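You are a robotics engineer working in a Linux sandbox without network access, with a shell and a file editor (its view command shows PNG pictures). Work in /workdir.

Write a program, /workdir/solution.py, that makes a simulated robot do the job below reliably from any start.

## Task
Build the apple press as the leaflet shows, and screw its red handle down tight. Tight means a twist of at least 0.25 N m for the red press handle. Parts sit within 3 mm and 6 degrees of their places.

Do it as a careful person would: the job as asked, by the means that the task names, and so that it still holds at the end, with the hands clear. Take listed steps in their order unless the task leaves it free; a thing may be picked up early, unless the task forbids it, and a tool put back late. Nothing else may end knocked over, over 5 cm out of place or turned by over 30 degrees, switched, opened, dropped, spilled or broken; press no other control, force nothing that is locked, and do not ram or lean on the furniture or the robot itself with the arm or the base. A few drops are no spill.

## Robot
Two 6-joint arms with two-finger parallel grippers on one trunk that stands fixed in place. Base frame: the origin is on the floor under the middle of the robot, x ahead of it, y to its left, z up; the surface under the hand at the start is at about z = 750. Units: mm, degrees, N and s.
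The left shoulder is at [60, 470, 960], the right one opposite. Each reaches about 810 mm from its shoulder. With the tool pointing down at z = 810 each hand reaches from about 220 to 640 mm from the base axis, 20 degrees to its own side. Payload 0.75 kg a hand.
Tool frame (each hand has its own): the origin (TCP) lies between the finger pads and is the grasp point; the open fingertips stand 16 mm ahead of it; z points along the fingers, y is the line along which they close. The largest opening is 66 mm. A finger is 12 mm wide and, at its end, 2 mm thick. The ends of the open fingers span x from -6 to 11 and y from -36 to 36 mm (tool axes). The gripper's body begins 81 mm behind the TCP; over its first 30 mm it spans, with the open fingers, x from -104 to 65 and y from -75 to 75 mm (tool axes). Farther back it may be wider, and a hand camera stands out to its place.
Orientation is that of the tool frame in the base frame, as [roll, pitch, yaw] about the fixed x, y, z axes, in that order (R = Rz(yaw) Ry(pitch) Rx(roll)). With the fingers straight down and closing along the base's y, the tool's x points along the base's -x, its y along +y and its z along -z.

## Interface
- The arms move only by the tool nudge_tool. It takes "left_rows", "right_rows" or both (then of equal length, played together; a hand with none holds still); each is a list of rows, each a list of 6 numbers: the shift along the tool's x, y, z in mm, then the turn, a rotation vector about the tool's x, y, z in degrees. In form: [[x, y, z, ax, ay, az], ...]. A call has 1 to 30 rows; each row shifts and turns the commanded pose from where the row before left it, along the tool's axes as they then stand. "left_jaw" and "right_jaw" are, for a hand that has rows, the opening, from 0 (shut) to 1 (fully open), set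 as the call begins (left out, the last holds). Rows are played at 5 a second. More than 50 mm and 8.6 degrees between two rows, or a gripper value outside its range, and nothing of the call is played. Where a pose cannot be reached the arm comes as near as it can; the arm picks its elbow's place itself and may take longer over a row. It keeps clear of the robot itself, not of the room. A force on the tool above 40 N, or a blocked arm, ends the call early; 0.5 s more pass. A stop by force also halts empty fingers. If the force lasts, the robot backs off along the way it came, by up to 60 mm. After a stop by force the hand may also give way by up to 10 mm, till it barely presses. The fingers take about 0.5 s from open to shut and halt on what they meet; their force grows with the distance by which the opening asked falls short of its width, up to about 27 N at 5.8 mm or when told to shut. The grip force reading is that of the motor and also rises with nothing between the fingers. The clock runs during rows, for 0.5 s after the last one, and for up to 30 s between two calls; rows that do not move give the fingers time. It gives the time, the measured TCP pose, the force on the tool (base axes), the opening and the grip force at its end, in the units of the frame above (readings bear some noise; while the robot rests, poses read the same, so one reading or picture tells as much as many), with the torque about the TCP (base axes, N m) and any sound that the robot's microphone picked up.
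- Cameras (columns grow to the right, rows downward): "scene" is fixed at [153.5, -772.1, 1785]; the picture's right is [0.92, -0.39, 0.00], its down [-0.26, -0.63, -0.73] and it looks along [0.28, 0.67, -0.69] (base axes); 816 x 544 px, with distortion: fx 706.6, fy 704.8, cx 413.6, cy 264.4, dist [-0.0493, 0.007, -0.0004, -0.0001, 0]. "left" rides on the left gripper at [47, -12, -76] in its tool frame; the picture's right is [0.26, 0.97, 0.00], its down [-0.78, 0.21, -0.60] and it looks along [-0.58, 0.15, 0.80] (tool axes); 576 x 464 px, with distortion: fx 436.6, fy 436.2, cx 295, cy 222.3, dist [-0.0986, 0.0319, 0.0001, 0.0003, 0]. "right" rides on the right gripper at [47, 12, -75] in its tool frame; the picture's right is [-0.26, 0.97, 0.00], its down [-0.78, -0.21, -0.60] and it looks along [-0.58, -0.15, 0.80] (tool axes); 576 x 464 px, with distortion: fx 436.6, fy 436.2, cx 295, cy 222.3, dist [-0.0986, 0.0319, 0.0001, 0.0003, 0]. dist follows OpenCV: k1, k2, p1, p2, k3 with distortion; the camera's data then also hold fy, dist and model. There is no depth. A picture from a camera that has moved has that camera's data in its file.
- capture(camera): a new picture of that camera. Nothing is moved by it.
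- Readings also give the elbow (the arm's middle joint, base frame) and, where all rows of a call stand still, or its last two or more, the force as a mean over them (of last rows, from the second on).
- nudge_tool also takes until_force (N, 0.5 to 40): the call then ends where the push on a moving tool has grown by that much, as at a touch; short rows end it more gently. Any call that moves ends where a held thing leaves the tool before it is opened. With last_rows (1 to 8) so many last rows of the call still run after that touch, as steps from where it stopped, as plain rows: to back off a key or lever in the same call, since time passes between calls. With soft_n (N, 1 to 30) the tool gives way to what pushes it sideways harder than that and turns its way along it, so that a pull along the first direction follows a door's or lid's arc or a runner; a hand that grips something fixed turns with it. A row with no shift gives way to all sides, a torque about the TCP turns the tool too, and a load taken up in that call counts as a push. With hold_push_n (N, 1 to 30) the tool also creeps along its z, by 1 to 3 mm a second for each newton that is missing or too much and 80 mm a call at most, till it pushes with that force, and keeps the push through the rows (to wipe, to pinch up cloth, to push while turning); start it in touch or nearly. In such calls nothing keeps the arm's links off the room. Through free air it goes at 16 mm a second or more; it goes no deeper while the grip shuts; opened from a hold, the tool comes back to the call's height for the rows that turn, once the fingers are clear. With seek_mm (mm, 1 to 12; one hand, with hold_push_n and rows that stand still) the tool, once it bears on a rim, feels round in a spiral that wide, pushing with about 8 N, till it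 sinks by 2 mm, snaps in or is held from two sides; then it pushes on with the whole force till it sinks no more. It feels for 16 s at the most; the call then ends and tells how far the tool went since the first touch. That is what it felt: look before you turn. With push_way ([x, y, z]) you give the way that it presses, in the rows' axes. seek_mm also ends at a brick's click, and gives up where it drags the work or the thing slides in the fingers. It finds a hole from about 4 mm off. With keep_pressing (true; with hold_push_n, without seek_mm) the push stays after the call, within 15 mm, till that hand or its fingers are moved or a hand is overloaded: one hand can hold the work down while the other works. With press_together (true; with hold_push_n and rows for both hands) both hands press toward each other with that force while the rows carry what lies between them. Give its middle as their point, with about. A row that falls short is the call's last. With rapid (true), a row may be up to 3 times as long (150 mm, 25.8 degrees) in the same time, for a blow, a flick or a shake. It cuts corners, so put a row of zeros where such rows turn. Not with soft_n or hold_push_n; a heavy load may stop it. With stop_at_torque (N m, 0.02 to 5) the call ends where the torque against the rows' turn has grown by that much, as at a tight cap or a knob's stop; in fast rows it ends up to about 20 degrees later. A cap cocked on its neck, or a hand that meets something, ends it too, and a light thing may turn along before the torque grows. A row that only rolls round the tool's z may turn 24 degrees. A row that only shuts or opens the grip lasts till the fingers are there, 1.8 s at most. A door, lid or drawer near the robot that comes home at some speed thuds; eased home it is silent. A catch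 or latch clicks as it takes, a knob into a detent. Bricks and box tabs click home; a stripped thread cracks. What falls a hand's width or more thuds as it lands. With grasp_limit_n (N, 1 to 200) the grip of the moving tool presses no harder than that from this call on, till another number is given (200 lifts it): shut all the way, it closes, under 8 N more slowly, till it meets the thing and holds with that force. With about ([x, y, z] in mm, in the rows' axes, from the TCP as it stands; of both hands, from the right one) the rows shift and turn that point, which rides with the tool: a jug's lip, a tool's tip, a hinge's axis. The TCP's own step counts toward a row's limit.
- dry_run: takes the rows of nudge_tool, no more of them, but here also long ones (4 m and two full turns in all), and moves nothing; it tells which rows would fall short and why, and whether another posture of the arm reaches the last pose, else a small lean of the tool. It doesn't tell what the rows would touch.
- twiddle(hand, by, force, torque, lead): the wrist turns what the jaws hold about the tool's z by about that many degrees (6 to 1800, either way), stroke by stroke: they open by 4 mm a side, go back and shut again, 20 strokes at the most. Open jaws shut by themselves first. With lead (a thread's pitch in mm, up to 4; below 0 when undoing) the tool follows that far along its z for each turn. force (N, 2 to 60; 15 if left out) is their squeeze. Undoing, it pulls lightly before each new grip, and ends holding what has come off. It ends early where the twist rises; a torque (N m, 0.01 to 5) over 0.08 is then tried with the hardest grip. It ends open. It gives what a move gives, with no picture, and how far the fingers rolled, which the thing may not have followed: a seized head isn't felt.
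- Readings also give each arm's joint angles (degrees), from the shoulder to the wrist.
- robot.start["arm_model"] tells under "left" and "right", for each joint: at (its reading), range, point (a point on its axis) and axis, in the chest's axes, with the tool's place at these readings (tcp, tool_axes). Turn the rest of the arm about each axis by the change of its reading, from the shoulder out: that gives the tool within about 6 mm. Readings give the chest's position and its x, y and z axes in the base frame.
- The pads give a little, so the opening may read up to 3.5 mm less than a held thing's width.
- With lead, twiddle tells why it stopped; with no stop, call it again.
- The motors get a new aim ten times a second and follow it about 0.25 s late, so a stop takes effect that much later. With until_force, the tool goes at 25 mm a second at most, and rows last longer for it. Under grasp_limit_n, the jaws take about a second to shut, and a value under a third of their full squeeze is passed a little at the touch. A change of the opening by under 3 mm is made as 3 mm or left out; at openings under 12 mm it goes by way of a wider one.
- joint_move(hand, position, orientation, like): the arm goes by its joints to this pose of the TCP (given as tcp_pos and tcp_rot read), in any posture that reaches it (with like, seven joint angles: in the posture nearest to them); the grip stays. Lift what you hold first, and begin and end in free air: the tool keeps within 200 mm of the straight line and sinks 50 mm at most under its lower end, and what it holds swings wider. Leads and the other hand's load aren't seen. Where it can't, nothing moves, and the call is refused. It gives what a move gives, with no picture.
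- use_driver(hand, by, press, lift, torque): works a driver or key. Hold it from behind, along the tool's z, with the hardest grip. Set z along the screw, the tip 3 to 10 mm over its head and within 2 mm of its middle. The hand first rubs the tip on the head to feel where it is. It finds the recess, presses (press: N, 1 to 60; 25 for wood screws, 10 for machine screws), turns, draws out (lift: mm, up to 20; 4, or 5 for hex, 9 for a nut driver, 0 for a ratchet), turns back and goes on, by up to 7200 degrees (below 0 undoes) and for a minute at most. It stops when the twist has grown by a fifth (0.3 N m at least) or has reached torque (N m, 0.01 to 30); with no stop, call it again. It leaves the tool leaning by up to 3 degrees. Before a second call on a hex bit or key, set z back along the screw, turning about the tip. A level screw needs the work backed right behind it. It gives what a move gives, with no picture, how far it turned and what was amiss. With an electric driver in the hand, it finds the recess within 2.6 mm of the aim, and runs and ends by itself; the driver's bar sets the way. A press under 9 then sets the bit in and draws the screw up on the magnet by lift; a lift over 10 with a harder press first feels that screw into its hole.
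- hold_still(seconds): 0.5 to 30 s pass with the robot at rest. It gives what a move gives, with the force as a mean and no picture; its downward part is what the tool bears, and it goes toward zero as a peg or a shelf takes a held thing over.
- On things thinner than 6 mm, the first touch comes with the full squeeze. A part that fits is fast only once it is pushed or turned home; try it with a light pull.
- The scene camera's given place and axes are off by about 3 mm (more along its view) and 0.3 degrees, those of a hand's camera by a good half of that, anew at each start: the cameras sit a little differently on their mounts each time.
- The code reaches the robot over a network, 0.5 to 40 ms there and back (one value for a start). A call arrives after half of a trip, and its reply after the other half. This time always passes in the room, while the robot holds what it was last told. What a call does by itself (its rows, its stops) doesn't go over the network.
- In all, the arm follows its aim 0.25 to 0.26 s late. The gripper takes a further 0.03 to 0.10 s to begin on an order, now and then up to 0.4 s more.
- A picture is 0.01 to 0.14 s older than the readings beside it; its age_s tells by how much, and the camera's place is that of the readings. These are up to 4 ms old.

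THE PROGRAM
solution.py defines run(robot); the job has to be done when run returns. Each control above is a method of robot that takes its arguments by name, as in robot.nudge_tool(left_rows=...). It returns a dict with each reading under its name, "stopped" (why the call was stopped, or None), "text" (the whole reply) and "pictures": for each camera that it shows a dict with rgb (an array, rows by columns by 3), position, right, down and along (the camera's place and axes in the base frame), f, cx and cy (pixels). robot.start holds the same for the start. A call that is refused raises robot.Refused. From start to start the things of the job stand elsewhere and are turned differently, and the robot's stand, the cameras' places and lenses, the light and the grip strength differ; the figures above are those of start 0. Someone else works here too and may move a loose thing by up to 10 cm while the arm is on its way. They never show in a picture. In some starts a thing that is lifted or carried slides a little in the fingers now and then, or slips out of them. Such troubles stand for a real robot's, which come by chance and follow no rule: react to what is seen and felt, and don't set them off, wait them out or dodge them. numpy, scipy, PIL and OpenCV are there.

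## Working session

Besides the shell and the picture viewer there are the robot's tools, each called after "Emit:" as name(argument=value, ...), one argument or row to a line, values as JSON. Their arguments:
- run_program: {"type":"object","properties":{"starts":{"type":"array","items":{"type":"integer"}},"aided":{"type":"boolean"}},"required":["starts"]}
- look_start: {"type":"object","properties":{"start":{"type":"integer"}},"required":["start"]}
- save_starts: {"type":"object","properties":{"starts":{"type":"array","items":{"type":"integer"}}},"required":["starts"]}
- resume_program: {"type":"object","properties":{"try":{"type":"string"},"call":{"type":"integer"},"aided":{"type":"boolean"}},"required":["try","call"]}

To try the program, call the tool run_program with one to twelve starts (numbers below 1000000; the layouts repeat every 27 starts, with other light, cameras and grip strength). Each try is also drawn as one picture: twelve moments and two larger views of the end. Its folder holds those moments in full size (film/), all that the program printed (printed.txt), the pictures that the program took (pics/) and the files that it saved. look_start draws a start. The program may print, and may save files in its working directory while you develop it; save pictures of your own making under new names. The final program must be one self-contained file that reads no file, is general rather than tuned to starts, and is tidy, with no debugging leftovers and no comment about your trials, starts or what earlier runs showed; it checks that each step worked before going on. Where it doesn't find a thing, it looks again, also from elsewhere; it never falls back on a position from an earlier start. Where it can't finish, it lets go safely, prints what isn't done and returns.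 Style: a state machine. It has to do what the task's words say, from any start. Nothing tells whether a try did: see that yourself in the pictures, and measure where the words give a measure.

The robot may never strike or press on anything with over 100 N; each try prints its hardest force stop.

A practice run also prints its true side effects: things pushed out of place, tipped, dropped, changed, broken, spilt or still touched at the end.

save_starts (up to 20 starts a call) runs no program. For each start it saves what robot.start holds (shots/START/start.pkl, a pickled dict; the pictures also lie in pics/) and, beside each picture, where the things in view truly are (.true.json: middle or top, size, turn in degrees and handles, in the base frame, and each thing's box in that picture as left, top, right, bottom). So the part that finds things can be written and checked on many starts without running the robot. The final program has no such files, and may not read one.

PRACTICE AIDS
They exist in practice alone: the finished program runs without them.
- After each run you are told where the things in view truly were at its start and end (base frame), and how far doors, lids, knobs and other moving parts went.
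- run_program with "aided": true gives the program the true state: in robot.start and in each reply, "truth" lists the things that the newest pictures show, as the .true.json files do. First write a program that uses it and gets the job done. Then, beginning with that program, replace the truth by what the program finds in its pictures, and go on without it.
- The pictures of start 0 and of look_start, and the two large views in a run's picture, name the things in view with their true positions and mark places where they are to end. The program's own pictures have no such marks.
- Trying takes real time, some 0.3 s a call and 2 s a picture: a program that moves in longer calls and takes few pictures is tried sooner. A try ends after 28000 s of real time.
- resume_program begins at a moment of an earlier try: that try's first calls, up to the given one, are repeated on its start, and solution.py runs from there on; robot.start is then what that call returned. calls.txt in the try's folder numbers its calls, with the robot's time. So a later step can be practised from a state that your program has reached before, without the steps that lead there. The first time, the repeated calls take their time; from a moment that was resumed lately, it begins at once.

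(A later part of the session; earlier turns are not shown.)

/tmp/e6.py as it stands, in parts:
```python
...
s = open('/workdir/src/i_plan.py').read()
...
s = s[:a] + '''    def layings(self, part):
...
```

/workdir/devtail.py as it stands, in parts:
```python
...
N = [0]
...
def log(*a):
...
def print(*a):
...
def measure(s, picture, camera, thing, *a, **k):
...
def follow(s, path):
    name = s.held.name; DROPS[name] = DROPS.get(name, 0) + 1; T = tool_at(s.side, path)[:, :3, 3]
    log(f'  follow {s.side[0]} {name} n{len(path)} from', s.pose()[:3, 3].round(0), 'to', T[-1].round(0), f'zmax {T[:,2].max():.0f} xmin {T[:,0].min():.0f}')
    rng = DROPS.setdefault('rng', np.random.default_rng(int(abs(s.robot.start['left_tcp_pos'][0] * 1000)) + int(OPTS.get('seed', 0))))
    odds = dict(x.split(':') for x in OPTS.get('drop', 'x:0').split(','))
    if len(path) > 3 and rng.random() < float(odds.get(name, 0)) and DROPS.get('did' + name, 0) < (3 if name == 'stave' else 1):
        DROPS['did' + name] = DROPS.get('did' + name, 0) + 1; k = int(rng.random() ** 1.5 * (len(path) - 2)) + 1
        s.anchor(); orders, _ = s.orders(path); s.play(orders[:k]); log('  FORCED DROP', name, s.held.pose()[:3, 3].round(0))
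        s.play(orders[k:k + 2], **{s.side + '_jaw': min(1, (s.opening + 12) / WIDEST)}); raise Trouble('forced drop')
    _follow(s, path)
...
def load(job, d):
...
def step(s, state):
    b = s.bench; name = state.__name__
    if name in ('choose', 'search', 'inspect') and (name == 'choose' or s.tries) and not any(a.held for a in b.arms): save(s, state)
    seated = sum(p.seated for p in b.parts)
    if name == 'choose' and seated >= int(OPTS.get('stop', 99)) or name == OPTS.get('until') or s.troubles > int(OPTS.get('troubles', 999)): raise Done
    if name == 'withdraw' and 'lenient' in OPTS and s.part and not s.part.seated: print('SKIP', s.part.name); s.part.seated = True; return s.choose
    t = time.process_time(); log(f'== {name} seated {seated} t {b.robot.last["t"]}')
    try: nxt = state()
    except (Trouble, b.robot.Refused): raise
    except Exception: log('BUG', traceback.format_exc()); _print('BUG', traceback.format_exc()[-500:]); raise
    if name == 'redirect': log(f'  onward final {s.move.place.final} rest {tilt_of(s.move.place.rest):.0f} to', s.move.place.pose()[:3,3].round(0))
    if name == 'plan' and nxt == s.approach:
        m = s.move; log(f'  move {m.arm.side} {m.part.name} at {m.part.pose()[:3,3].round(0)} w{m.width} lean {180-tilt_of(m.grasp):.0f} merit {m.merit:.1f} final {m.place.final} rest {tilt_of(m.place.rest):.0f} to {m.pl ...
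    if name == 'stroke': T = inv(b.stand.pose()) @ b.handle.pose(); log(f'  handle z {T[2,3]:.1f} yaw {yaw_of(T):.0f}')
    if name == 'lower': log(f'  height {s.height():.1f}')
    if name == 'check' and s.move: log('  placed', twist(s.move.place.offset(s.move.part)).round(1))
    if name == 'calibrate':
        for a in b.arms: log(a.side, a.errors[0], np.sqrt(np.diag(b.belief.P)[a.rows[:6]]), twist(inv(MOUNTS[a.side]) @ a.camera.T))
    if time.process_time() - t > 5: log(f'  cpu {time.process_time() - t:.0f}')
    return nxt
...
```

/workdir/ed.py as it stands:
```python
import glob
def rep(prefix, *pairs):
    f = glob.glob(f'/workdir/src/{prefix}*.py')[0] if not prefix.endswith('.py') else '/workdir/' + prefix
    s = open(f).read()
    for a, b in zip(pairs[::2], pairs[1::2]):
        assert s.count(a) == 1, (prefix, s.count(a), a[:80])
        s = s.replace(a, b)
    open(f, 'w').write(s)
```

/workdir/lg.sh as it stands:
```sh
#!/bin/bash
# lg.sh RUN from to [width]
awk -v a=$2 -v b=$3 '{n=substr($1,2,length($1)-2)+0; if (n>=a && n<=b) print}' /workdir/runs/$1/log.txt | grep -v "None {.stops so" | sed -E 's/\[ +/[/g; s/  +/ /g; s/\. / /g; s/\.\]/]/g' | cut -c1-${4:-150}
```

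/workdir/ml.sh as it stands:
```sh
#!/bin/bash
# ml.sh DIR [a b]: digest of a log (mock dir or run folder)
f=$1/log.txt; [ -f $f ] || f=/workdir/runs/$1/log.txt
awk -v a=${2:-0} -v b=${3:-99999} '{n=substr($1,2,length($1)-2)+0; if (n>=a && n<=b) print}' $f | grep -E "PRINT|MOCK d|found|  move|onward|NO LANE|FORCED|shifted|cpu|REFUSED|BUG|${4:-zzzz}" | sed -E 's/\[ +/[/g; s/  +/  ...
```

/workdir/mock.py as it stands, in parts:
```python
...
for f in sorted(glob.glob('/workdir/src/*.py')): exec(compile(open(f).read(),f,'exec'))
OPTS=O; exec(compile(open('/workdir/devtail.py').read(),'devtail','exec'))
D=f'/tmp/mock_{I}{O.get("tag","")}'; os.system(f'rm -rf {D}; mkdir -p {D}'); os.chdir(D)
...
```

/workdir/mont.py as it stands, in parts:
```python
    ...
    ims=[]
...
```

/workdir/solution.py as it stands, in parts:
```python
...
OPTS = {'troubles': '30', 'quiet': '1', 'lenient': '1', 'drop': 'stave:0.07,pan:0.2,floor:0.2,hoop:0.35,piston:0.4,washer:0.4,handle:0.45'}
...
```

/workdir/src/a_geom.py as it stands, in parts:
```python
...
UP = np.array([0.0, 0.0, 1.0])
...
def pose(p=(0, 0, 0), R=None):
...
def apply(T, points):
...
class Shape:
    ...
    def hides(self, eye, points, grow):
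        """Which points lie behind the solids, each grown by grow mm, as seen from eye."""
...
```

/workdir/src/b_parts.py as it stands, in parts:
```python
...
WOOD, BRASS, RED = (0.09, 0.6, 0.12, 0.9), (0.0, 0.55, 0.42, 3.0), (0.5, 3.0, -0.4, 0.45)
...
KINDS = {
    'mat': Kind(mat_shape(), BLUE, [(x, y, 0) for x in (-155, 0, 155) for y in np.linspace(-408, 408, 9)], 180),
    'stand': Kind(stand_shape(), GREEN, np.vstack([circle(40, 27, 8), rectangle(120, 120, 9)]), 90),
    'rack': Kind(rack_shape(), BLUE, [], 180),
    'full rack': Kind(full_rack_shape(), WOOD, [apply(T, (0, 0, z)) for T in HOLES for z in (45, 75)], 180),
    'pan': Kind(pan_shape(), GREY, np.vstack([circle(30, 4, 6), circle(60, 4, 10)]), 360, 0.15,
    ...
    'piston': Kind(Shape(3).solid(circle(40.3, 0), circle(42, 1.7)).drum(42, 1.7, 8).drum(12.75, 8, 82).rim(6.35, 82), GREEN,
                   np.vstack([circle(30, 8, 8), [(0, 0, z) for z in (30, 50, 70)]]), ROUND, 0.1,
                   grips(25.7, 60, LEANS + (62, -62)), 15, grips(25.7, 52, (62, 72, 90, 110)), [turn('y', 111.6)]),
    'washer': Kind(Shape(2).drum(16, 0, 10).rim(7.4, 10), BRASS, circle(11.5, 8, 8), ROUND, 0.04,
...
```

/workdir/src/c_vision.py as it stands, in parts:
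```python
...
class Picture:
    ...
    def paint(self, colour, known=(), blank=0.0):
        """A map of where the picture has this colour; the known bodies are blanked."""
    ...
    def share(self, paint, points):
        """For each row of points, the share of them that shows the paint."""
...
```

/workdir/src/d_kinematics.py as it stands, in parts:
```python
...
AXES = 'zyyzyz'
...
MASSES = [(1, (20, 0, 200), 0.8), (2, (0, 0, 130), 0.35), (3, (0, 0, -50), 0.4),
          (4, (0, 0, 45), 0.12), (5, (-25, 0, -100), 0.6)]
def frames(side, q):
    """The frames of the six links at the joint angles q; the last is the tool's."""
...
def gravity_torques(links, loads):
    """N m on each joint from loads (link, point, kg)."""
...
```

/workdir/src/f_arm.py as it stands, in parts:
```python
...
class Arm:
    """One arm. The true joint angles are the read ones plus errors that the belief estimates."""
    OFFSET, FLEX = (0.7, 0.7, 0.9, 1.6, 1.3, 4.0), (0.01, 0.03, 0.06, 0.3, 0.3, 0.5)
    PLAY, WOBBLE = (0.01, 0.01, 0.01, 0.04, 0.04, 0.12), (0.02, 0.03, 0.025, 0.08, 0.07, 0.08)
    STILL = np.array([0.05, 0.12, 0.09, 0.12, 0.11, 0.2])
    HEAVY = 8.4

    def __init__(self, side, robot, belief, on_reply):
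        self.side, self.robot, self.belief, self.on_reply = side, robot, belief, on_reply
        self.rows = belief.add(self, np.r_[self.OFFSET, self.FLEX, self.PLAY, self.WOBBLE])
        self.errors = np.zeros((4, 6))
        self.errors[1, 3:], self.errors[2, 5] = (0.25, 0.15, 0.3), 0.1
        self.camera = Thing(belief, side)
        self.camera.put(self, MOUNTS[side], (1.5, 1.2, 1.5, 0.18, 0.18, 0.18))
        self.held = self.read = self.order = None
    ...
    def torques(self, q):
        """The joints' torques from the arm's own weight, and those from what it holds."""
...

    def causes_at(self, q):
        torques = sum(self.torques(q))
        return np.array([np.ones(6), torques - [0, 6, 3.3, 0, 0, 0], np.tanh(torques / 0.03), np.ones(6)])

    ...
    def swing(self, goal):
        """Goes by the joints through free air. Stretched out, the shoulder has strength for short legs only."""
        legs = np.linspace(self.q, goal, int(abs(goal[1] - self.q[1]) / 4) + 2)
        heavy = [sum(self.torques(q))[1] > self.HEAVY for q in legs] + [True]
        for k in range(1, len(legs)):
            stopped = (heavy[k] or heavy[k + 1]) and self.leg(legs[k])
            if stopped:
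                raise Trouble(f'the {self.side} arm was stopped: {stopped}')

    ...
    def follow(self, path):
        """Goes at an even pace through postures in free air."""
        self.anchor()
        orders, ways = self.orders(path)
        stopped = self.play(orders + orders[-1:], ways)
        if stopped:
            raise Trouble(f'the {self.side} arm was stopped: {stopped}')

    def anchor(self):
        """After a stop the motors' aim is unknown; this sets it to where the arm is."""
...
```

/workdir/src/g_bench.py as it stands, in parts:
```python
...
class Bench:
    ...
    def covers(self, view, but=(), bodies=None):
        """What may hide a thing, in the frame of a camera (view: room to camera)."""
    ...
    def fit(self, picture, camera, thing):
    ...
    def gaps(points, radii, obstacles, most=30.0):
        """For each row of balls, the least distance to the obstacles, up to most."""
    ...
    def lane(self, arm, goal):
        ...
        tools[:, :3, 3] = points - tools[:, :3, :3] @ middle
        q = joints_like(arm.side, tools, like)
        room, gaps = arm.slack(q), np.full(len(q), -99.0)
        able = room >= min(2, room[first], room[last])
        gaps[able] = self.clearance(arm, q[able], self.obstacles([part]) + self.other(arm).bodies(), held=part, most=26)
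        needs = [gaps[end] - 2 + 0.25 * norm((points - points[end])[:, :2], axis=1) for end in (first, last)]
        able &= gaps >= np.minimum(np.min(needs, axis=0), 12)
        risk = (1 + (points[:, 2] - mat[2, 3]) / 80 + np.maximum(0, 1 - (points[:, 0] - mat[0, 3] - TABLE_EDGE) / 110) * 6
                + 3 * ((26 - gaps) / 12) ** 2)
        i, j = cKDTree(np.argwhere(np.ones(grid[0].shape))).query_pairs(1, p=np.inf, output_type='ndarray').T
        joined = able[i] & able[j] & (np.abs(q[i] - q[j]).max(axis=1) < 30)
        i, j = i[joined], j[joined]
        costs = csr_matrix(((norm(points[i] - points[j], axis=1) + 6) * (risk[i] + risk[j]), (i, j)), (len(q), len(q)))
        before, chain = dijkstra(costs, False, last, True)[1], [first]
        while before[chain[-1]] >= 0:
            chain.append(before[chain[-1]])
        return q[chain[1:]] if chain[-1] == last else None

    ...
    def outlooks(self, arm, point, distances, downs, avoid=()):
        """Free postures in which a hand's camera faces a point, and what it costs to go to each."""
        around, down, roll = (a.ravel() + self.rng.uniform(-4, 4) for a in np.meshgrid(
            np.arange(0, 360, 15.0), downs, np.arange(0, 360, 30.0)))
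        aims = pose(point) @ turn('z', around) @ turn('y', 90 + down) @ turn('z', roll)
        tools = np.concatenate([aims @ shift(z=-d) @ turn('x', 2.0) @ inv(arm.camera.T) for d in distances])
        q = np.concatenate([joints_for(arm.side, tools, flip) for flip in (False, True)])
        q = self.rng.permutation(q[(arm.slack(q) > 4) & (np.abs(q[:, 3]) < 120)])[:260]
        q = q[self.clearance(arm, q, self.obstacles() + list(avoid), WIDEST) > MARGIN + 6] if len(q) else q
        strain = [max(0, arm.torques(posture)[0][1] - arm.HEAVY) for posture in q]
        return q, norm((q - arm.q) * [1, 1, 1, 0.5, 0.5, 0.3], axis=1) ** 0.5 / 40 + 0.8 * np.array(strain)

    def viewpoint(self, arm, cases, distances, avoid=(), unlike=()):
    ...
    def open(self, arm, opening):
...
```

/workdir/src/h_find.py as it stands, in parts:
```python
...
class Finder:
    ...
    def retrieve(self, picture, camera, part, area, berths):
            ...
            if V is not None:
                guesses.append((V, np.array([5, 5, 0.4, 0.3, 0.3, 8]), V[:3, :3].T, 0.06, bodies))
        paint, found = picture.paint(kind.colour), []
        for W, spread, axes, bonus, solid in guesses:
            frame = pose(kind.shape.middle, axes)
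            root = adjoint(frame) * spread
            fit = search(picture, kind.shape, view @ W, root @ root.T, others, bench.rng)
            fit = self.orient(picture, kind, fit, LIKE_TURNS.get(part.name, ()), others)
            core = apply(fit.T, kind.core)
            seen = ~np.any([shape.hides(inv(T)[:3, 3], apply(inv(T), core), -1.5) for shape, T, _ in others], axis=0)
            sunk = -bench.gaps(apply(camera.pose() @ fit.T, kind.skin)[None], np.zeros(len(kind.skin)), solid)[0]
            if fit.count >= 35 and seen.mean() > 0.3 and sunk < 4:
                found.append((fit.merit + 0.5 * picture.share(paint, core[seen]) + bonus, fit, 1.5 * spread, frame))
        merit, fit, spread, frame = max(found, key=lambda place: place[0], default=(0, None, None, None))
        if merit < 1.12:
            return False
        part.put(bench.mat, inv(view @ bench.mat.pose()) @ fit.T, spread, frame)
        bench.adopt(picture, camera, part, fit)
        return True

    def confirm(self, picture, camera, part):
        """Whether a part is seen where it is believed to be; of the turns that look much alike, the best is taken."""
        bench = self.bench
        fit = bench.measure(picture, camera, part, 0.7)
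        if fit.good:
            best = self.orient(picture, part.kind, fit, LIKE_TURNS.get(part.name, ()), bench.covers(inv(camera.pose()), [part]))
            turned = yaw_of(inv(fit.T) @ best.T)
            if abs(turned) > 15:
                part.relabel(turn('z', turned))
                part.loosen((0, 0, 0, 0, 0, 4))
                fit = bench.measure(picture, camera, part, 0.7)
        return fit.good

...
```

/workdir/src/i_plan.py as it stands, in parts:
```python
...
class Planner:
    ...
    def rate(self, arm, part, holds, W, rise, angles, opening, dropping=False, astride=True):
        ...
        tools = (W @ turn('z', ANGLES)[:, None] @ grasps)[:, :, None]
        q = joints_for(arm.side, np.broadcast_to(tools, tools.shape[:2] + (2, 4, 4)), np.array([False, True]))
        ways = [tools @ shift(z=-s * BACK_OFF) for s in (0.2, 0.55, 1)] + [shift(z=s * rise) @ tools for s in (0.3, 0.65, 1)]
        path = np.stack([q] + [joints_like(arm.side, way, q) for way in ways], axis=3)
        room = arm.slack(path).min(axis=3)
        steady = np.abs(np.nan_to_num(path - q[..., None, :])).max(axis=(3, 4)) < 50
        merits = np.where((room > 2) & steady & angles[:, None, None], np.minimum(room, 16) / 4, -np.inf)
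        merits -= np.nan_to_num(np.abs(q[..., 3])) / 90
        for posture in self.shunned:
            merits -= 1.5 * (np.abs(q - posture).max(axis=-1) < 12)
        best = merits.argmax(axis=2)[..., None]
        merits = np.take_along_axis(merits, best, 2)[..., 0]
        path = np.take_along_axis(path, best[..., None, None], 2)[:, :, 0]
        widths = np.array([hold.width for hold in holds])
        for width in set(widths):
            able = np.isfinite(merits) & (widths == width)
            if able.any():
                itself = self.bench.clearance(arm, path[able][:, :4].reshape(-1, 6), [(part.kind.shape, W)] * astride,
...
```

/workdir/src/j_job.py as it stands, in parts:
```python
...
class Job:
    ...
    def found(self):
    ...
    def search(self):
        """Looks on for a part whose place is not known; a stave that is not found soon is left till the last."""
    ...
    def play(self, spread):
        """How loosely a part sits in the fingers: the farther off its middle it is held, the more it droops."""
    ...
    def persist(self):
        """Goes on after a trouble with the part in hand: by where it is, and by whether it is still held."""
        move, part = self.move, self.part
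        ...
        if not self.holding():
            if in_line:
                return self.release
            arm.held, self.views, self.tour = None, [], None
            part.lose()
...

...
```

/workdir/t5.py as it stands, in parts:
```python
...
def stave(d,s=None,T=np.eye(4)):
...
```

```bash
cd /workdir && cat > t42.py <<'E'
from off import *
import re
rows=[]
for f in sorted(glob.glob('/workdir/runs/02[345]_start*/log.txt')):
    if '025_start89' in f: continue
    L=open(f).read().split('\n'); mv=None
    for i,l in enumerate(L):
        m=re.search(r'  move (\w+) (\w+) at .*?\] \[([^\]]*)\] \[([^\]]*)\]\s*$',l)
        if m: mv=(m[1],m[2],np.array(m[3].split(),float))
        if mv and re.search(r'jaws . 0.0 ->',l) and 'glide' in L[i+1] and '== carry' in L[i+2]:
            z=float(re.search(r'miss \[([^\]]*)\]',L[i+1])[1].split()[2]); links=frames(mv[0],mv[2])
            t=gravity_torques(links,MASSES)[1]; tl=gravity_torques(links,[(5,np.zeros(3),KINDS[mv[1]].kg)])[1]
            blocked=any('blocked' in x for x in L[i+2:i+8])
            rows.append((t+tl,t,z,mv[0][0],mv[1],f.split('/')[-2],blocked,mv[2][1]))
rows.sort(reverse=True)
for r in rows[:42]: print('%.2f %.2f z%.1f %s %s %s %s q1 %d'%r)
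print(len(rows), [r for r in rows[42:] if r[2]<-4 or r[6]])
E
python3 t42.py
```

```text
10.84 9.78 z-0.5 l hoop 023_start70 False q1 68
10.73 9.68 z-1.1 l hoop 025_start81 False q1 66
10.72 9.67 z3.3 l hoop 025_start80 False q1 65
10.55 9.54 z-3.6 l hoop 023_start68 False q1 63
10.47 9.47 z-1.0 l hoop 025_start79 False q1 61
10.47 9.47 z-0.3 l hoop 025_start88 False q1 61
10.39 9.41 z0.4 l hoop 025_start87 False q1 61
10.35 9.33 z-3.5 l hoop 025_start88 False q1 59
10.33 9.31 z-6.7 l hoop 025_start86 False q1 59
10.31 9.59 z-34.5 l piston 025_start90 True q1 64
10.28 9.27 z-0.3 l hoop 025_start90 False q1 58
10.25 9.25 z1.4 l hoop 025_start79 False q1 59
10.24 9.23 z1.1 l hoop 025_start80 False q1 58
10.16 9.19 z3.9 l hoop 025_start81 False q1 62
10.07 9.10 z2.4 r hoop 023_start73 False q1 56
10.02 9.32 z-3.4 l piston 025_start87 True q1 59
9.99 9.01 z-1.0 l hoop 023_start72 False q1 58
9.90 8.94 z-1.0 l hoop 025_start83 False q1 57
9.90 8.99 z1.6 r hoop 023_start74 False q1 54
9.89 9.25 z-4.3 l piston 025_start84 False q1 54
9.88 8.91 z2.6 l hoop 025_start85 False q1 57
9.87 8.88 z1.7 l hoop 023_start75 False q1 55
9.85 8.90 z2.8 l hoop 023_start78 False q1 57
9.82 9.12 z-4.6 l piston 025_start85 False q1 55
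9.79 9.12 z-2.6 l piston 025_start80 False q1 55
9.76 8.85 z1.4 r hoop 023_start71 False q1 52
9.73 8.80 z2.4 l hoop 025_start84 False q1 54
9.72 9.06 z-1.3 l piston 025_start83 False q1 50
9.64 8.78 z0.5 l hoop 025_start82 False q1 52
9.63 9.56 z3.6 l stave 025_start84 False q1 60
9.60 8.72 z0.4 l hoop 023_start66 False q1 55
9.60 8.74 z1.6 r hoop 023_start75 False q1 55
9.58 8.96 z-2.2 r piston 025_start86 False q1 50
9.57 8.71 z2.3 r hoop 025_start84 False q1 51
9.57 8.69 z1.3 l hoop 023_start74 False q1 53
9.51 9.44 z4.2 l stave 023_start67 False q1 58
9.50 8.64 z-1.2 l hoop 025_start82 False q1 54
9.49 8.90 z-3.0 r piston 025_start88 False q1 50
9.48 9.41 z0.6 l stave 023_start71 False q1 58
9.48 9.41 z1.8 l stave 023_start72 False q1 57
9.47 9.40 z-1.6 l stave 023_start78 False q1 57
9.47 9.40 z3.7 l stave 025_start79 False q1 57
556 [(np.float64(9.231799571440176), np.float64(8.656189313995643), -4.1, 'l', 'piston', '023_start68', False, np.float64(46.0)), (np.float64(9.19062137881856), np.float64(8.615730562729805), -5.4, 'r', 'piston', '023_start74', False, np.float64(46.0)), (np.float64(8.941286950704663), np.float64(8.411669187115159), -4.2, 'r', 'piston', '025_start85', False, np.float64(45.0)), (np.float64(6.822027684115453), np.float64(6.652053773063775), -4.3, 'l', 'handle', '023_start72', False, np.float64(33.0))]
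```

```bash
cd /workdir && ./lg.sh 025_start79 428 450 | grep -v -E "see . (pan|floor|rack|stand)|swing"; echo; ./lg.sh 025_start86 236 275 | grep -v -E "see . (pan|floor|rack|stand)|swing"; grep -n "def gravity_torques" -A14 src/d_kinematics.py; grep -n "^MASSES" -A3 src/d_kinematics.py
```

```text
[428] glide r miss [-0.9 0.4 -0.1] [-0.2 0.2 0 ] F [0 0 2] w6.8
[429] glide r miss [-1.1 0.5 -1.1] [-0.1 0.2 -0.1] F [3 4 -2] w6.8
[430] glide r miss [0.6 0.6 1.3] [0.3 -0.3 -0.1] F [2 6 -1] w6.8
[431] glide r miss [-0.9 -1.7 -1.1] [-0.2 0.1 -0.1] F [-1 1 1] w6.8
[432] glide r miss [-0.3 7.7 14.9] [2 -0.9 -0.1] push3 F [-1 1 19] w6.8
[433] glide r miss [-1.4 8.2 14.7] [1.9 -1 0.4] push3 F [0 3 19] w6.8
[434] glide r miss [-2.2 3.9 6.1] [1 -0.6 0.3] F [2 7 2] w6.8
[435] glide r miss [-1.8 3.7 5 ] [0.8 -0.4 0.3] F [3 7 2] w6.8
[437] see l stave n97 s0.84 u13 d294 OK off [-1.2 0.2 -0.3 -0.8 0.7 1.6] sd [0.5 1.2 0.6 0.8 0.2 3.1]
[437] PRINT lower: the stave is held up 15 mm over its place
[437] == recover seated 10 t 648.9
[437] == persist seated 10 t 648.9
[438] jaws r 0.0 -> 6.8
[438] == lower seated 10 t 650.1
[439] glide r miss [0.3 -1 -0.5] [0.1 -0.3 -0.1] F [2 4 -1] w6.8
[440] glide r miss [-0.3 0.1 -0.6] [0.2 0.1 -0.1] F [-2 -5 0] w6.8
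[442] see l stave n110 s0.80 u10 d301 OK off [0 -10.4 1.9 -7.3 -0.3 -0.8] sd [1.2 4.1 1.7 2.6 0.7 3.2]
[442] shifted stave [0.2 -10.4 1.9 -7.3 -0.3 -0.1]
[443] glide r miss [1.2 -0.8 0.4] [-0.3 -0 0 ] F [3 5 -1] w6.8
[444] glide r miss [0.7 -0.4 -0.5] [-0.1 -0 0 ] F [3 5 0] w6.8
[445] glide r miss [1.3 1.9 8 ] [0.8 -0.4 0 ] F [-1 -1 12] w6.8
[446] glide r miss [-1.7 3.9 -2.5] [0.5 -0.1 0.2] F [1 4 1] w6.8
[447] glide r miss [-0.9 3.4 -0.3] [0.4 -0.3 0 ] push3 F [0 4 14] w6.8
[447] height -0.3
[447] == release seated 10 t 659.2
[448] glide r miss [-0 0 0.2] [0 0 -0] F [0 -1 2] w6.8
[449] jaws r 13.0 -> 12.8
[450] glide r miss [-1.2 0.2 -2.1] [-0.2 -0.1 0.3] F [1 0 -2] w12.8
[450] == check seated 10 t 663.6

[236] glide l miss [0.1 -1.2 0.1] [0.2 0.2 -0.3] F [1 -1 2] w6.8
[238] see r stave n100 s0.62 u15 d255 OK off [0.1 -1.2 1.5 -0.1 -0.6 1.6] sd [1.2 0.6 0.6 0.3 0.8 3.1]
[238] height 27.1
[238] == lower seated 5 t 362.4
[239] glide l miss [-0.5 -1.1 2.1] [-0.1 -0.1 0 ] F [5 -5 -1] w6.8
[240] glide l miss [-0.3 -0.1 -2 ] [-0.1 0.1 0 ] F [-2 2 2] w6.8
[241] glide l miss [4.7 -2.3 16.9] [-0.8 -1.8 -0.8] push3 F [-2 2 20] w7.0
[242] glide l miss [4.9 -2 17.1] [-1.1 -1.7 -0.5] push3 F [-2 2 21] w7.0
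[243] glide l miss [1.7 -0.9 5.8] [-0.7 -0.7 0.1] F [4 -3 0] w6.8
[244] glide l miss [-2.5 -3.5 2.7] [-0.5 -0.2 -0.1] F [6 -6 0] w6.8
[246] found r stave n95 s0.80 [530.9 126.7 807 ] yaw 86.9 tilt 2.9
[246] shifted stave [1.7 3.7 -0.6 3.8 -0.5 0.2]
[246] PRINT lower: the stave is held up 15 mm over its place
[246] == recover seated 5 t 374.1
[246] == persist seated 5 t 374.1
[247] jaws l 0.0 -> 6.8
[247] == lower seated 5 t 375.3
[248] glide l miss [0.1 0.8 0.5] [0 0.1 0.1] F [4 -5 -1] w6.8
[250] see r stave n100 s0.76 u2 d260 OK off [1 0.1 -0.5 0.2 0.3 -0.1] sd [1.4 4 1.6 2.5 0.9 3.2]
[251] glide l miss [1.2 -0.8 -2.1] [-0.2 -0.3 -0.3] F [-4 5 0] w6.8
[252] glide l miss [0.9 0.3 0.1] [-0 -0.3 -0 ] F [1 -1 -2] w6.8
[253] glide l miss [0.3 -0.6 1.4] [-0.3 -0.2 0 ] F [3 -2 -2] w6.8
[254] glide l miss [-0.6 -1.9 -0.4] [-0 -0.2 -0.4] F [0 0 1] w6.8
[255] glide l miss [-1.1 -0.4 -0.2] [-0.5 0.1 0.3] push3 F [2 0 10] w6.8
[255] height -0.2
[255] == release seated 5 t 383.1
[256] glide l miss [0 -0.1 0.2] [-0 -0.1 0.1] F [2 0 0] w6.8
[257] jaws l 13.0 -> 12.7
[258] glide l miss [-0.6 1.1 0.8] [0 -0.3 0.1] F [4 -3 -1] w12.7
[258] == check seated 5 t 387.6
[260] see r stave n99 s0.93 u1 d269 OK off [0.4 0.3 0.2 0.2 0.5 -0.6] sd [1 0.8 3 1.2 1.2 3.6]
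[260] placed [0 -0 -0 0 -0 0]
[260] == choose seated 6 t 388.6
[260] == plan seated 6 t 388.6
[260] move left stave at [363 26 759] w8 lean 12 merit 7.2 final True rest 0 to [580 204 792] [-53 37 78 -9 56 -138] [-24 45 57 -8 69 -142]
[260] == approach seated 6 t 388.6
[264] jaws l 66.0 -> 65.8
[266] see l stave n37 s0.90 u0 d212 OK off [-0.1 0 -0.1 -0.1 0.1 -0.1] sd [0.7 0.7 0.7 1 0.8 3.2]
[266] see l hoop nothing
[266] see l washer n81 s0.93 u1 d272 OK off [-0.1 -0 -0.5 0 -0 -1 ] sd [0.7 0.7 0.6 0.3 0.3 3.1]
[266] == grasp seated 6 t 397.5
[267] jaws l 40.0 -> 39.8
[268] glide l miss [-0.6 0.2 -1.8] [0.1 0.1 0.2] F [-1 0 1] w39.8
[269] glide l miss [-0.1 0.4 0.3] [-0.1 0.1 -0.1] F [0 0 1] w39.8
[270] jaws l 0.0 -> 6.8
[271] glide l miss [0.4 0.1 -0.3] [0.1 0 0 ] F [0 0 -3] w6.8
[271] == carry seated 6 t 404.9
[271] follow l stave n14 from [364 31 880] to [579 208 981] zmax 981 xmin 380
[272] == post seated 6 t 409.3
[274] == align seated 6 t 415.3
65:def gravity_torques(links, loads):
66-    """N m on each joint from loads (link, point, kg)."""
67-    torques = np.zeros(6)
68-    axes = np.array([T[:3, 'xyz'.index(axis)] for T, axis in zip(links, AXES)])
69-    for link, point, mass in loads:
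70-        levers = (apply(links[link], point) - links[:, :3, 3]) / 1000
71-        torques[:link + 1] += (axes * np.cross(levers, -9.81 * mass * UP)).sum(axis=1)[:link + 1]
72-    return torques
73-
74-
75-def finger_section(x0, x1, thick, z, sign):
76-    return np.array([[x0, 0, z], [x1, 0, z], [x1, sign * thick, z], [x0, sign * thick, z]], float)
77-
78-
79-def finger_shape(sign):
13:MASSES = [(1, (20, 0, 200), 0.8), (2, (0, 0, 130), 0.35), (3, (0, 0, -50), 0.4),
14-          (4, (0, 0, 45), 0.12), (5, (-25, 0, -100), 0.6)]
15-
16-
```

```bash
cd /workdir && cat > e1.py <<'E'
from ed import rep
rep('d', '''    torques = np.zeros(6)
    axes = np.array([T[:3, 'xyz'.index(axis)] for T, axis in zip(links, AXES)])
    for link, point, mass in loads:
        levers = (apply(links[link], point) - links[:, :3, 3]) / 1000
        torques[:link + 1] += (axes * np.cross(levers, -9.81 * mass * UP)).sum(axis=1)[:link + 1]
''', '''    torques = np.zeros(links.shape[:-2])
    axes = np.stack([links[..., k, :3, 'xyz'.index(axis)] for k, axis in enumerate(AXES)], axis=-2)
    for link, point, mass in loads:
        levers = ((links[..., link, None, :, :] @ np.r_[point, 1])[..., :3] - links[..., :3, 3]) / 1000
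        torques[..., :link + 1] += (axes * np.cross(levers, -9.81 * mass * UP)).sum(axis=-1)[..., :link + 1]
''')
rep('b', 'ROUND, 0.1,\n', 'ROUND, 0.19,\n')
rep('f', '''    HEAVY = 8.4
''', '''    HEAVY, TOO_HEAVY = 8.4, 9.9
''', '''    def causes_at(self, q):''', '''    def strain(self, q, load=None):
        """The shoulder's torque at these postures, with a thing in the hand."""
        return gravity_torques(frames(self.side, q), MASSES + [(5, np.zeros(3), load.kind.kg if load else 0)])[..., 1]

    def causes_at(self, q):''',
'''[sum(self.torques(q))[1] > self.HEAVY for q in legs] + [True]''', '''np.r_[self.strain(legs, self.held) > self.HEAVY, True]''',
'''        """Goes at an even pace through postures in free air."""
        self.anchor()
        orders, ways = self.orders(path)
''', '''        """Goes through postures in free air, more slowly where the shoulder is near the end of its strength."""
        self.anchor()
        steps = np.where(self.strain(path, self.held) > self.TOO_HEAVY, 3, 1)
        path = np.vstack([np.linspace(a, b, n + 1)[1:] for a, b, n in zip([self.q, *path], path, steps)])
        orders, ways = self.orders(path)
''')
rep('g', '''        strain = [max(0, arm.torques(posture)[0][1] - arm.HEAVY) for posture in q]
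        return q, norm((q - arm.q) * [1, 1, 1, 0.5, 0.5, 0.3], axis=1) ** 0.5 / 40 + 0.8 * np.array(strain)
''', '''        strain = np.maximum(0, arm.strain(q) - arm.HEAVY)
        return q, norm((q - arm.q) * [1, 1, 1, 0.5, 0.5, 0.3], axis=1) ** 0.5 / 40 + 0.8 * strain
''', '''                + 3 * ((26 - gaps) / 12) ** 2)
''', '''                + 3 * ((26 - gaps) / 12) ** 2 + 4 * np.maximum(0, arm.strain(q, part) - arm.TOO_HEAVY))
''')
rep('i', '''        for posture in self.shunned:
''', '''        merits -= 6 * np.nan_to_num(np.maximum(0, arm.strain(q, part) - arm.TOO_HEAVY)) ** 2
        for posture in self.shunned:
''')
rep('h', '''            core = apply(fit.T, kind.core)
            seen = ~np.any([shape.hides(inv(T)[:3, 3], apply(inv(T), core), -1.5) for shape, T, _ in others], axis=0)
            sunk = -bench.gaps(apply(camera.pose() @ fit.T, kind.skin)[None], np.zeros(len(kind.skin)), solid)[0]
            if fit.count >= 35 and seen.mean() > 0.3 and sunk < 4:
                found.append((fit.merit + 0.5 * picture.share(paint, core[seen]) + bonus, fit, 1.5 * spread, frame))
''', '''            core = self.telling(view, part, fit.T)
            sunk = -bench.gaps(apply(camera.pose() @ fit.T, kind.skin)[None], np.zeros(len(kind.skin)), solid)[0]
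            if fit.count >= 35 and len(core) > 0.28 * len(kind.core) and sunk < 4:
                found.append((fit.merit + 0.5 * picture.share(paint, core) + bonus, fit, 1.5 * spread, frame))
''', '''    def confirm(self, picture''', '''    def telling(self, view, part, T):
        """The points of a part, at the pose T in a camera, whose colour tells whether it is there.

        They are not hidden and, for a stave, not seen before another stave.
        """
        core = apply(T, part.kind.core)
        lines = [(cover, core, -1.5) for cover in self.bench.covers(view, [part])]
        if part.name == 'stave':
            lines += [((stave.kind.shape, view @ stave.pose(), 0), 2 * core, 0.0) for stave in self.bench.staves
                      if stave is not part and stave.T is not None]
        return core[~np.any([shape.hides(inv(W)[:3, 3], apply(inv(W), ends), grow) for (shape, W, _), ends, grow in lines], axis=0)]

    def confirm(self, picture''',
'''        fit = bench.measure(picture, camera, part, 0.7)
        if fit.good:
''', '''        fit = bench.measure(picture, camera, part, 0.7)
        if fit.good and part.name == 'stave':
            core = self.telling(inv(camera.pose()), part, fit.T)
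            return len(core) < 4 or picture.share(picture.paint(WOOD), core) > 0.5
        if fit.good:
''')
rep('j', '''            if in_line:
                return self.release
            arm.held''', '''            if in_line and height < move.drop + 6:
                return self.release
            arm.held''')
rep('devtail.py', '''s.anchor(); orders, _ = s.orders(path); s.play(orders[:k]); log(''', '''s.anchor(); orders, _ = s.orders(path); s.play(orders[:k]); s.anchor(); log(''',
'''or s.troubles > int(OPTS.get('troubles', 999)): raise Done''', '''or s.troubles > int(OPTS.get('troubles', 999)) or N[0] > int(OPTS.get('calls', 1500)): raise Done''',
'''s.part and not s.part.seated:''', '''s.part and not s.part.seated and s.part.name not in ('pan', 'floor'):''')
E
PYTHONPATH=/workdir python3 e1.py && sed -n 1,90p src/c_vision.py
```

```text
# ---------------------------------------------------------------- fitting shapes to pictures

class Picture:
    """A camera picture, its edges, and its projection (points in the camera's frame)."""
    BINS = 12

    def __init__(self, data):
        self.rgb = np.ascontiguousarray(data['rgb'])
        self.height, self.width = self.rgb.shape[:2]
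        self.focal = np.array([data['f'], data.get('fy', data['f'])])
        self.centre = np.array([data['cx'], data['cy']])
        self.dist = np.array(data.get('dist', np.zeros(5)), float)
        axes = np.array([data['right'], data['down'], data['along']], float).T
        self.told = pose(data['position'], Rotation.from_matrix(axes).as_matrix())
        self.smooth = cv2.GaussianBlur(self.rgb.astype(np.float32), (0, 0), 0.9)
        self.gx = cv2.Sobel(self.smooth, cv2.CV_32F, 1, 0, scale=1 / 8)
        self.gy = cv2.Sobel(self.smooth, cv2.CV_32F, 0, 1, scale=1 / 8)
        xx, yy, xy = (self.gx ** 2).mean(2), (self.gy ** 2).mean(2), (self.gx * self.gy).mean(2)
        strength = np.sqrt((xx + yy + np.hypot(xx - yy, 2 * xy)) / 2)
        angle = np.arctan2(2 * xy, xx - yy) / 2
        self.cast = np.zeros(2)
        self.faint = max(0.7, 2.3 * float(np.median(strength)))
        nx, ny = 64 * strength * np.cos(angle), 64 * strength * np.sin(angle)
        edges = cv2.Canny(nx.astype(np.int16), ny.astype(np.int16), 64 * self.faint,
                          64 * 1.7 * self.faint, L2gradient=True) > 0
        self.gaps = np.empty((self.BINS, self.height, self.width), np.uint8)
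        for b in range(self.BINS):
            alike = edges & (np.abs(wrap(angle / RAD - b * 180 / self.BINS, 180)) < 17)
            gap = cv2.distanceTransform((~alike).astype(np.uint8), cv2.DIST_L2, 5)
            self.gaps[b] = np.minimum(gap * 4, 255)

    def project(self, points):
        x, y = (points[..., :2] / np.maximum(points[..., 2:], 1.0)).T
        k1, k2, p1, p2, k3 = self.dist
        r2 = np.minimum(x * x + y * y, 1.5)
        gain = 1 + r2 * (k1 + r2 * (k2 + r2 * k3))
        u = x * gain + 2 * p1 * x * y + p2 * (r2 + 2 * x * x)
        v = y * gain + 2 * p2 * x * y + p1 * (r2 + 2 * y * y)
        return np.array([u, v]).T * self.focal + self.centre

    def rays(self, pixels):
        K = np.array([[self.focal[0], 0, self.centre[0]], [0, self.focal[1], self.centre[1]], [0, 0, 1]])
        flat = cv2.undistortPoints(np.array(pixels, float).reshape(-1, 1, 2), K, self.dist)[:, 0]
        return np.c_[flat, np.ones(len(flat))]

    def inside(self, pixels, margin=3):
        return ((pixels >= margin) & (pixels < np.array([self.width, self.height]) - margin - 1)).all(-1)

    def hues(self):
        """log(red / green) and log(green / blue), less the camera's colour cast."""
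        return -np.diff(np.log(self.smooth + 8), axis=2) - self.cast

    def paint(self, colour, known=(), blank=0.0):
        """A map of where the picture has this colour; the known bodies are blanked."""
        a, b = np.moveaxis(self.hues(), 2, 0)
        mask = ((a > colour[0]) & (a < colour[1]) & (b > colour[2]) & (b < colour[3])).astype(np.float32)
        for shape, T, _ in known:
            for corners in shape.solids:
                corners = apply(T, corners)
                if corners[:, 2].min() > 15:
                    cv2.fillConvexPoly(mask, cv2.convexHull(self.project(corners).round().astype(np.int32)), blank)
        return cv2.GaussianBlur(mask, (0, 0), 1.0)

    def share(self, paint, points):
        """For each row of points, the share of them that shows the paint."""
        pixels = self.project(points.reshape(-1, 3))
        seen = self.inside(pixels) & (points[..., 2].ravel() > 15)
        u, v = np.where(seen, pixels.T + 0.5, 0).astype(int)
        return (paint[v, u] * seen).reshape(points.shape[:-1]).mean(axis=-1)

    @staticmethod
    def sample(image, pixels):
        pixels = pixels.astype(np.float32)
        return cv2.remap(image, pixels[..., 0], pixels[..., 1], cv2.INTER_LINEAR,
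                         borderMode=cv2.BORDER_REPLICATE)


class Contour:
    """The visible edges of a shape at the pose T in a picture, and how they move with the pose."""

    def __init__(self, picture, shape, T, others=()):
        eye = inv(T)[:3, 3]
        points, tangents = shape.outline(eye)
        seen = apply(T, points)
        keep = (seen[:, 2] > 15) & picture.inside(picture.project(seen))
        for other, place, grow in [(shape, T, -0.25)] + list(others):
            if keep.any():
                back = inv(place)
```

```bash
cd /workdir && ./ml.sh 025_start79 655 725 "height" 120; python3 show.py 025_start79 $(grep -E "found . hoop" runs/025_start79/log.txt | sed -n '2p;4p' | sed -E 's/^\[([0-9]+)\].*/\1/' | tr '\n' ' ') cols=2 raw=1
```

```text
[668] FORCED DROP hoop [487 67 958]
[669] PRINT carry: forced drop
[679] found s hoop n175 s0.91 [515 -36.3 762 ] yaw 0.1 tilt 0.1
[679] cpu 7
[684] found r hoop n252 s0.83 [516.2 -33.8 762.1] yaw -4.4 tilt 0.1
[684] == found seated 14 t 1010.3
[684] move left hoop at [516 -34 762] w21 lean 32 merit 5.4 final True rest 0 to [481 130 870] [-53 61 48 3 39 -5] [-44 
[713] height 26.3
[720] PRINT lower: the hoop is held up 18 mm over its place
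```

```bash
cd /workdir && grep -E "found . hoop" runs/025_start79/log.txt | head -5; python3 show.py 025_start79 $(grep -E "found . hoop" runs/025_start79/log.txt | sed -n '2p' | sed -E 's/^\[([0-9]+)\].*/\1/') 684 cols=2 raw=1 && ls -la v/a.png
```

```text
[5]   found s hoop n258 s0.93 [506.5 -69.3 760.2] yaw 0.2 tilt 0.1
[654]   found r hoop n251 s0.86 [500.1 -74.3 762.3] yaw -0.5 tilt 0.0
[679]   found s hoop n175 s0.91 [515.  -36.3 762. ] yaw 0.1 tilt 0.1
[684]   found r hoop n252 s0.83 [516.2 -33.8 762.1] yaw -4.4 tilt 0.1
[749]   found r hoop n237 s0.84 [481.  126.  886.7] yaw 0.0 tilt 0.3
-rw-r--r-- 1 agent agent 780046 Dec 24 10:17 v/a.png
```

View /workdir/v/a.png

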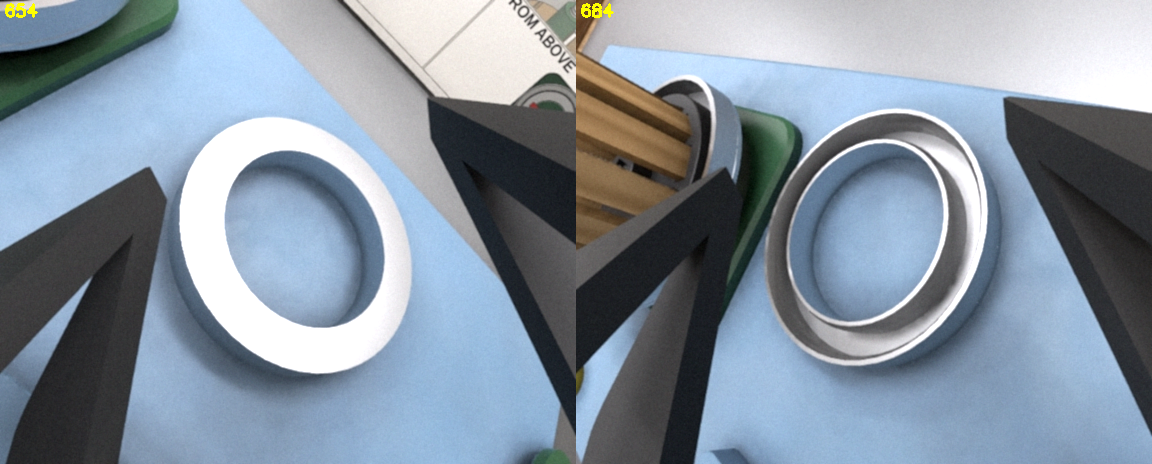

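```bash
cd /workdir && ./ml.sh 025_start89 104 128 | head -8; ./ml.sh 025_start87 723 738 | head; ./ml.sh 025_start87 879 1116 | grep found; ./ml.sh 025_start85 704 784 | grep found; n89=$(./ml.sh 025_start89 104 128 | grep "found . floor" | tail -1 | sed -E 's/^\[([0-9]+)\].*/\1/'); n87=$(./ml.sh 025_start87 723 738 | grep "found . hoop" | tail -1 | sed -E 's/^\[([0-9]+)\].*/\1/'); h87=$(./ml.sh 025_start87 879 1116 | grep "found . handle" | tail -1 | sed -E 's/^\[([0-9]+)\].*/\1/'); w85=$(./ml.sh 025_start85 704 784 | grep "found . washer" | tail -1 | sed -E 's/^\[([0-9]+)\].*/\1/'); python3 show.py 025_start89 $n89 cols=1; cp v/a.png v/1.png; python3 show.py 025_start87 $n87 $h87 cols=2; cp v/a.png v/2.png; python3 show.py 025_start85 $w85 cols=1; python3 -c "
import cv2,numpy as np
a,b,c=[cv2.imread('v/'+n+'.png') for n in ('1','2','a')]
r=lambda x,w:cv2.resize(x,(w,464))
cv2.imwrite('v/a.png',np.vstack([np.hstack([r(a,576),r(c,576)]),r(b,1152)]))"
```

```text
[104] FORCED DROP floor [479 276 931]
[105] PRINT carry: forced drop
[119] found s floor n498 s0.84 [754.2 -12.3 820.7] yaw 26.6 tilt 59.2
[119] cpu 13
[128] found r floor n410 s0.90 [665.3 -63.2 820.7] yaw 57.4 tilt 52.3
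[128] cpu 8
[128] == found seated 1 t 218.3
[128] PRINT plan: no way to take the floor to its place
[723] FORCED DROP hoop [556 58 913]
[724] PRINT carry: forced drop
[730] found l hoop n171 s0.57 [683.2 46.7 778.4] yaw 1.9 tilt 34.2
[738] found l hoop n166 s0.80 [710.3 -47.6 772.1] yaw 4.0 tilt 44.5
[738] == found seated 14 t 1082.0
[738] PRINT plan: no way to take the hoop to its place
[953] PRINT search: the handle is not found
[1023] PRINT search: the handle is not found
[1093] PRINT search: the handle is not found
[1113] found l handle n76 s0.69 [499.6 146.7 867.3] yaw 175.3 tilt 89.6
[1116] == found seated 17 t 1666.5
[778] PRINT search: the washer is not found
[781] found l washer n43 s0.82 [512.7 220 849.2] yaw -12.4 tilt 90.0
[784] == found seated 16 t 1120.1
```

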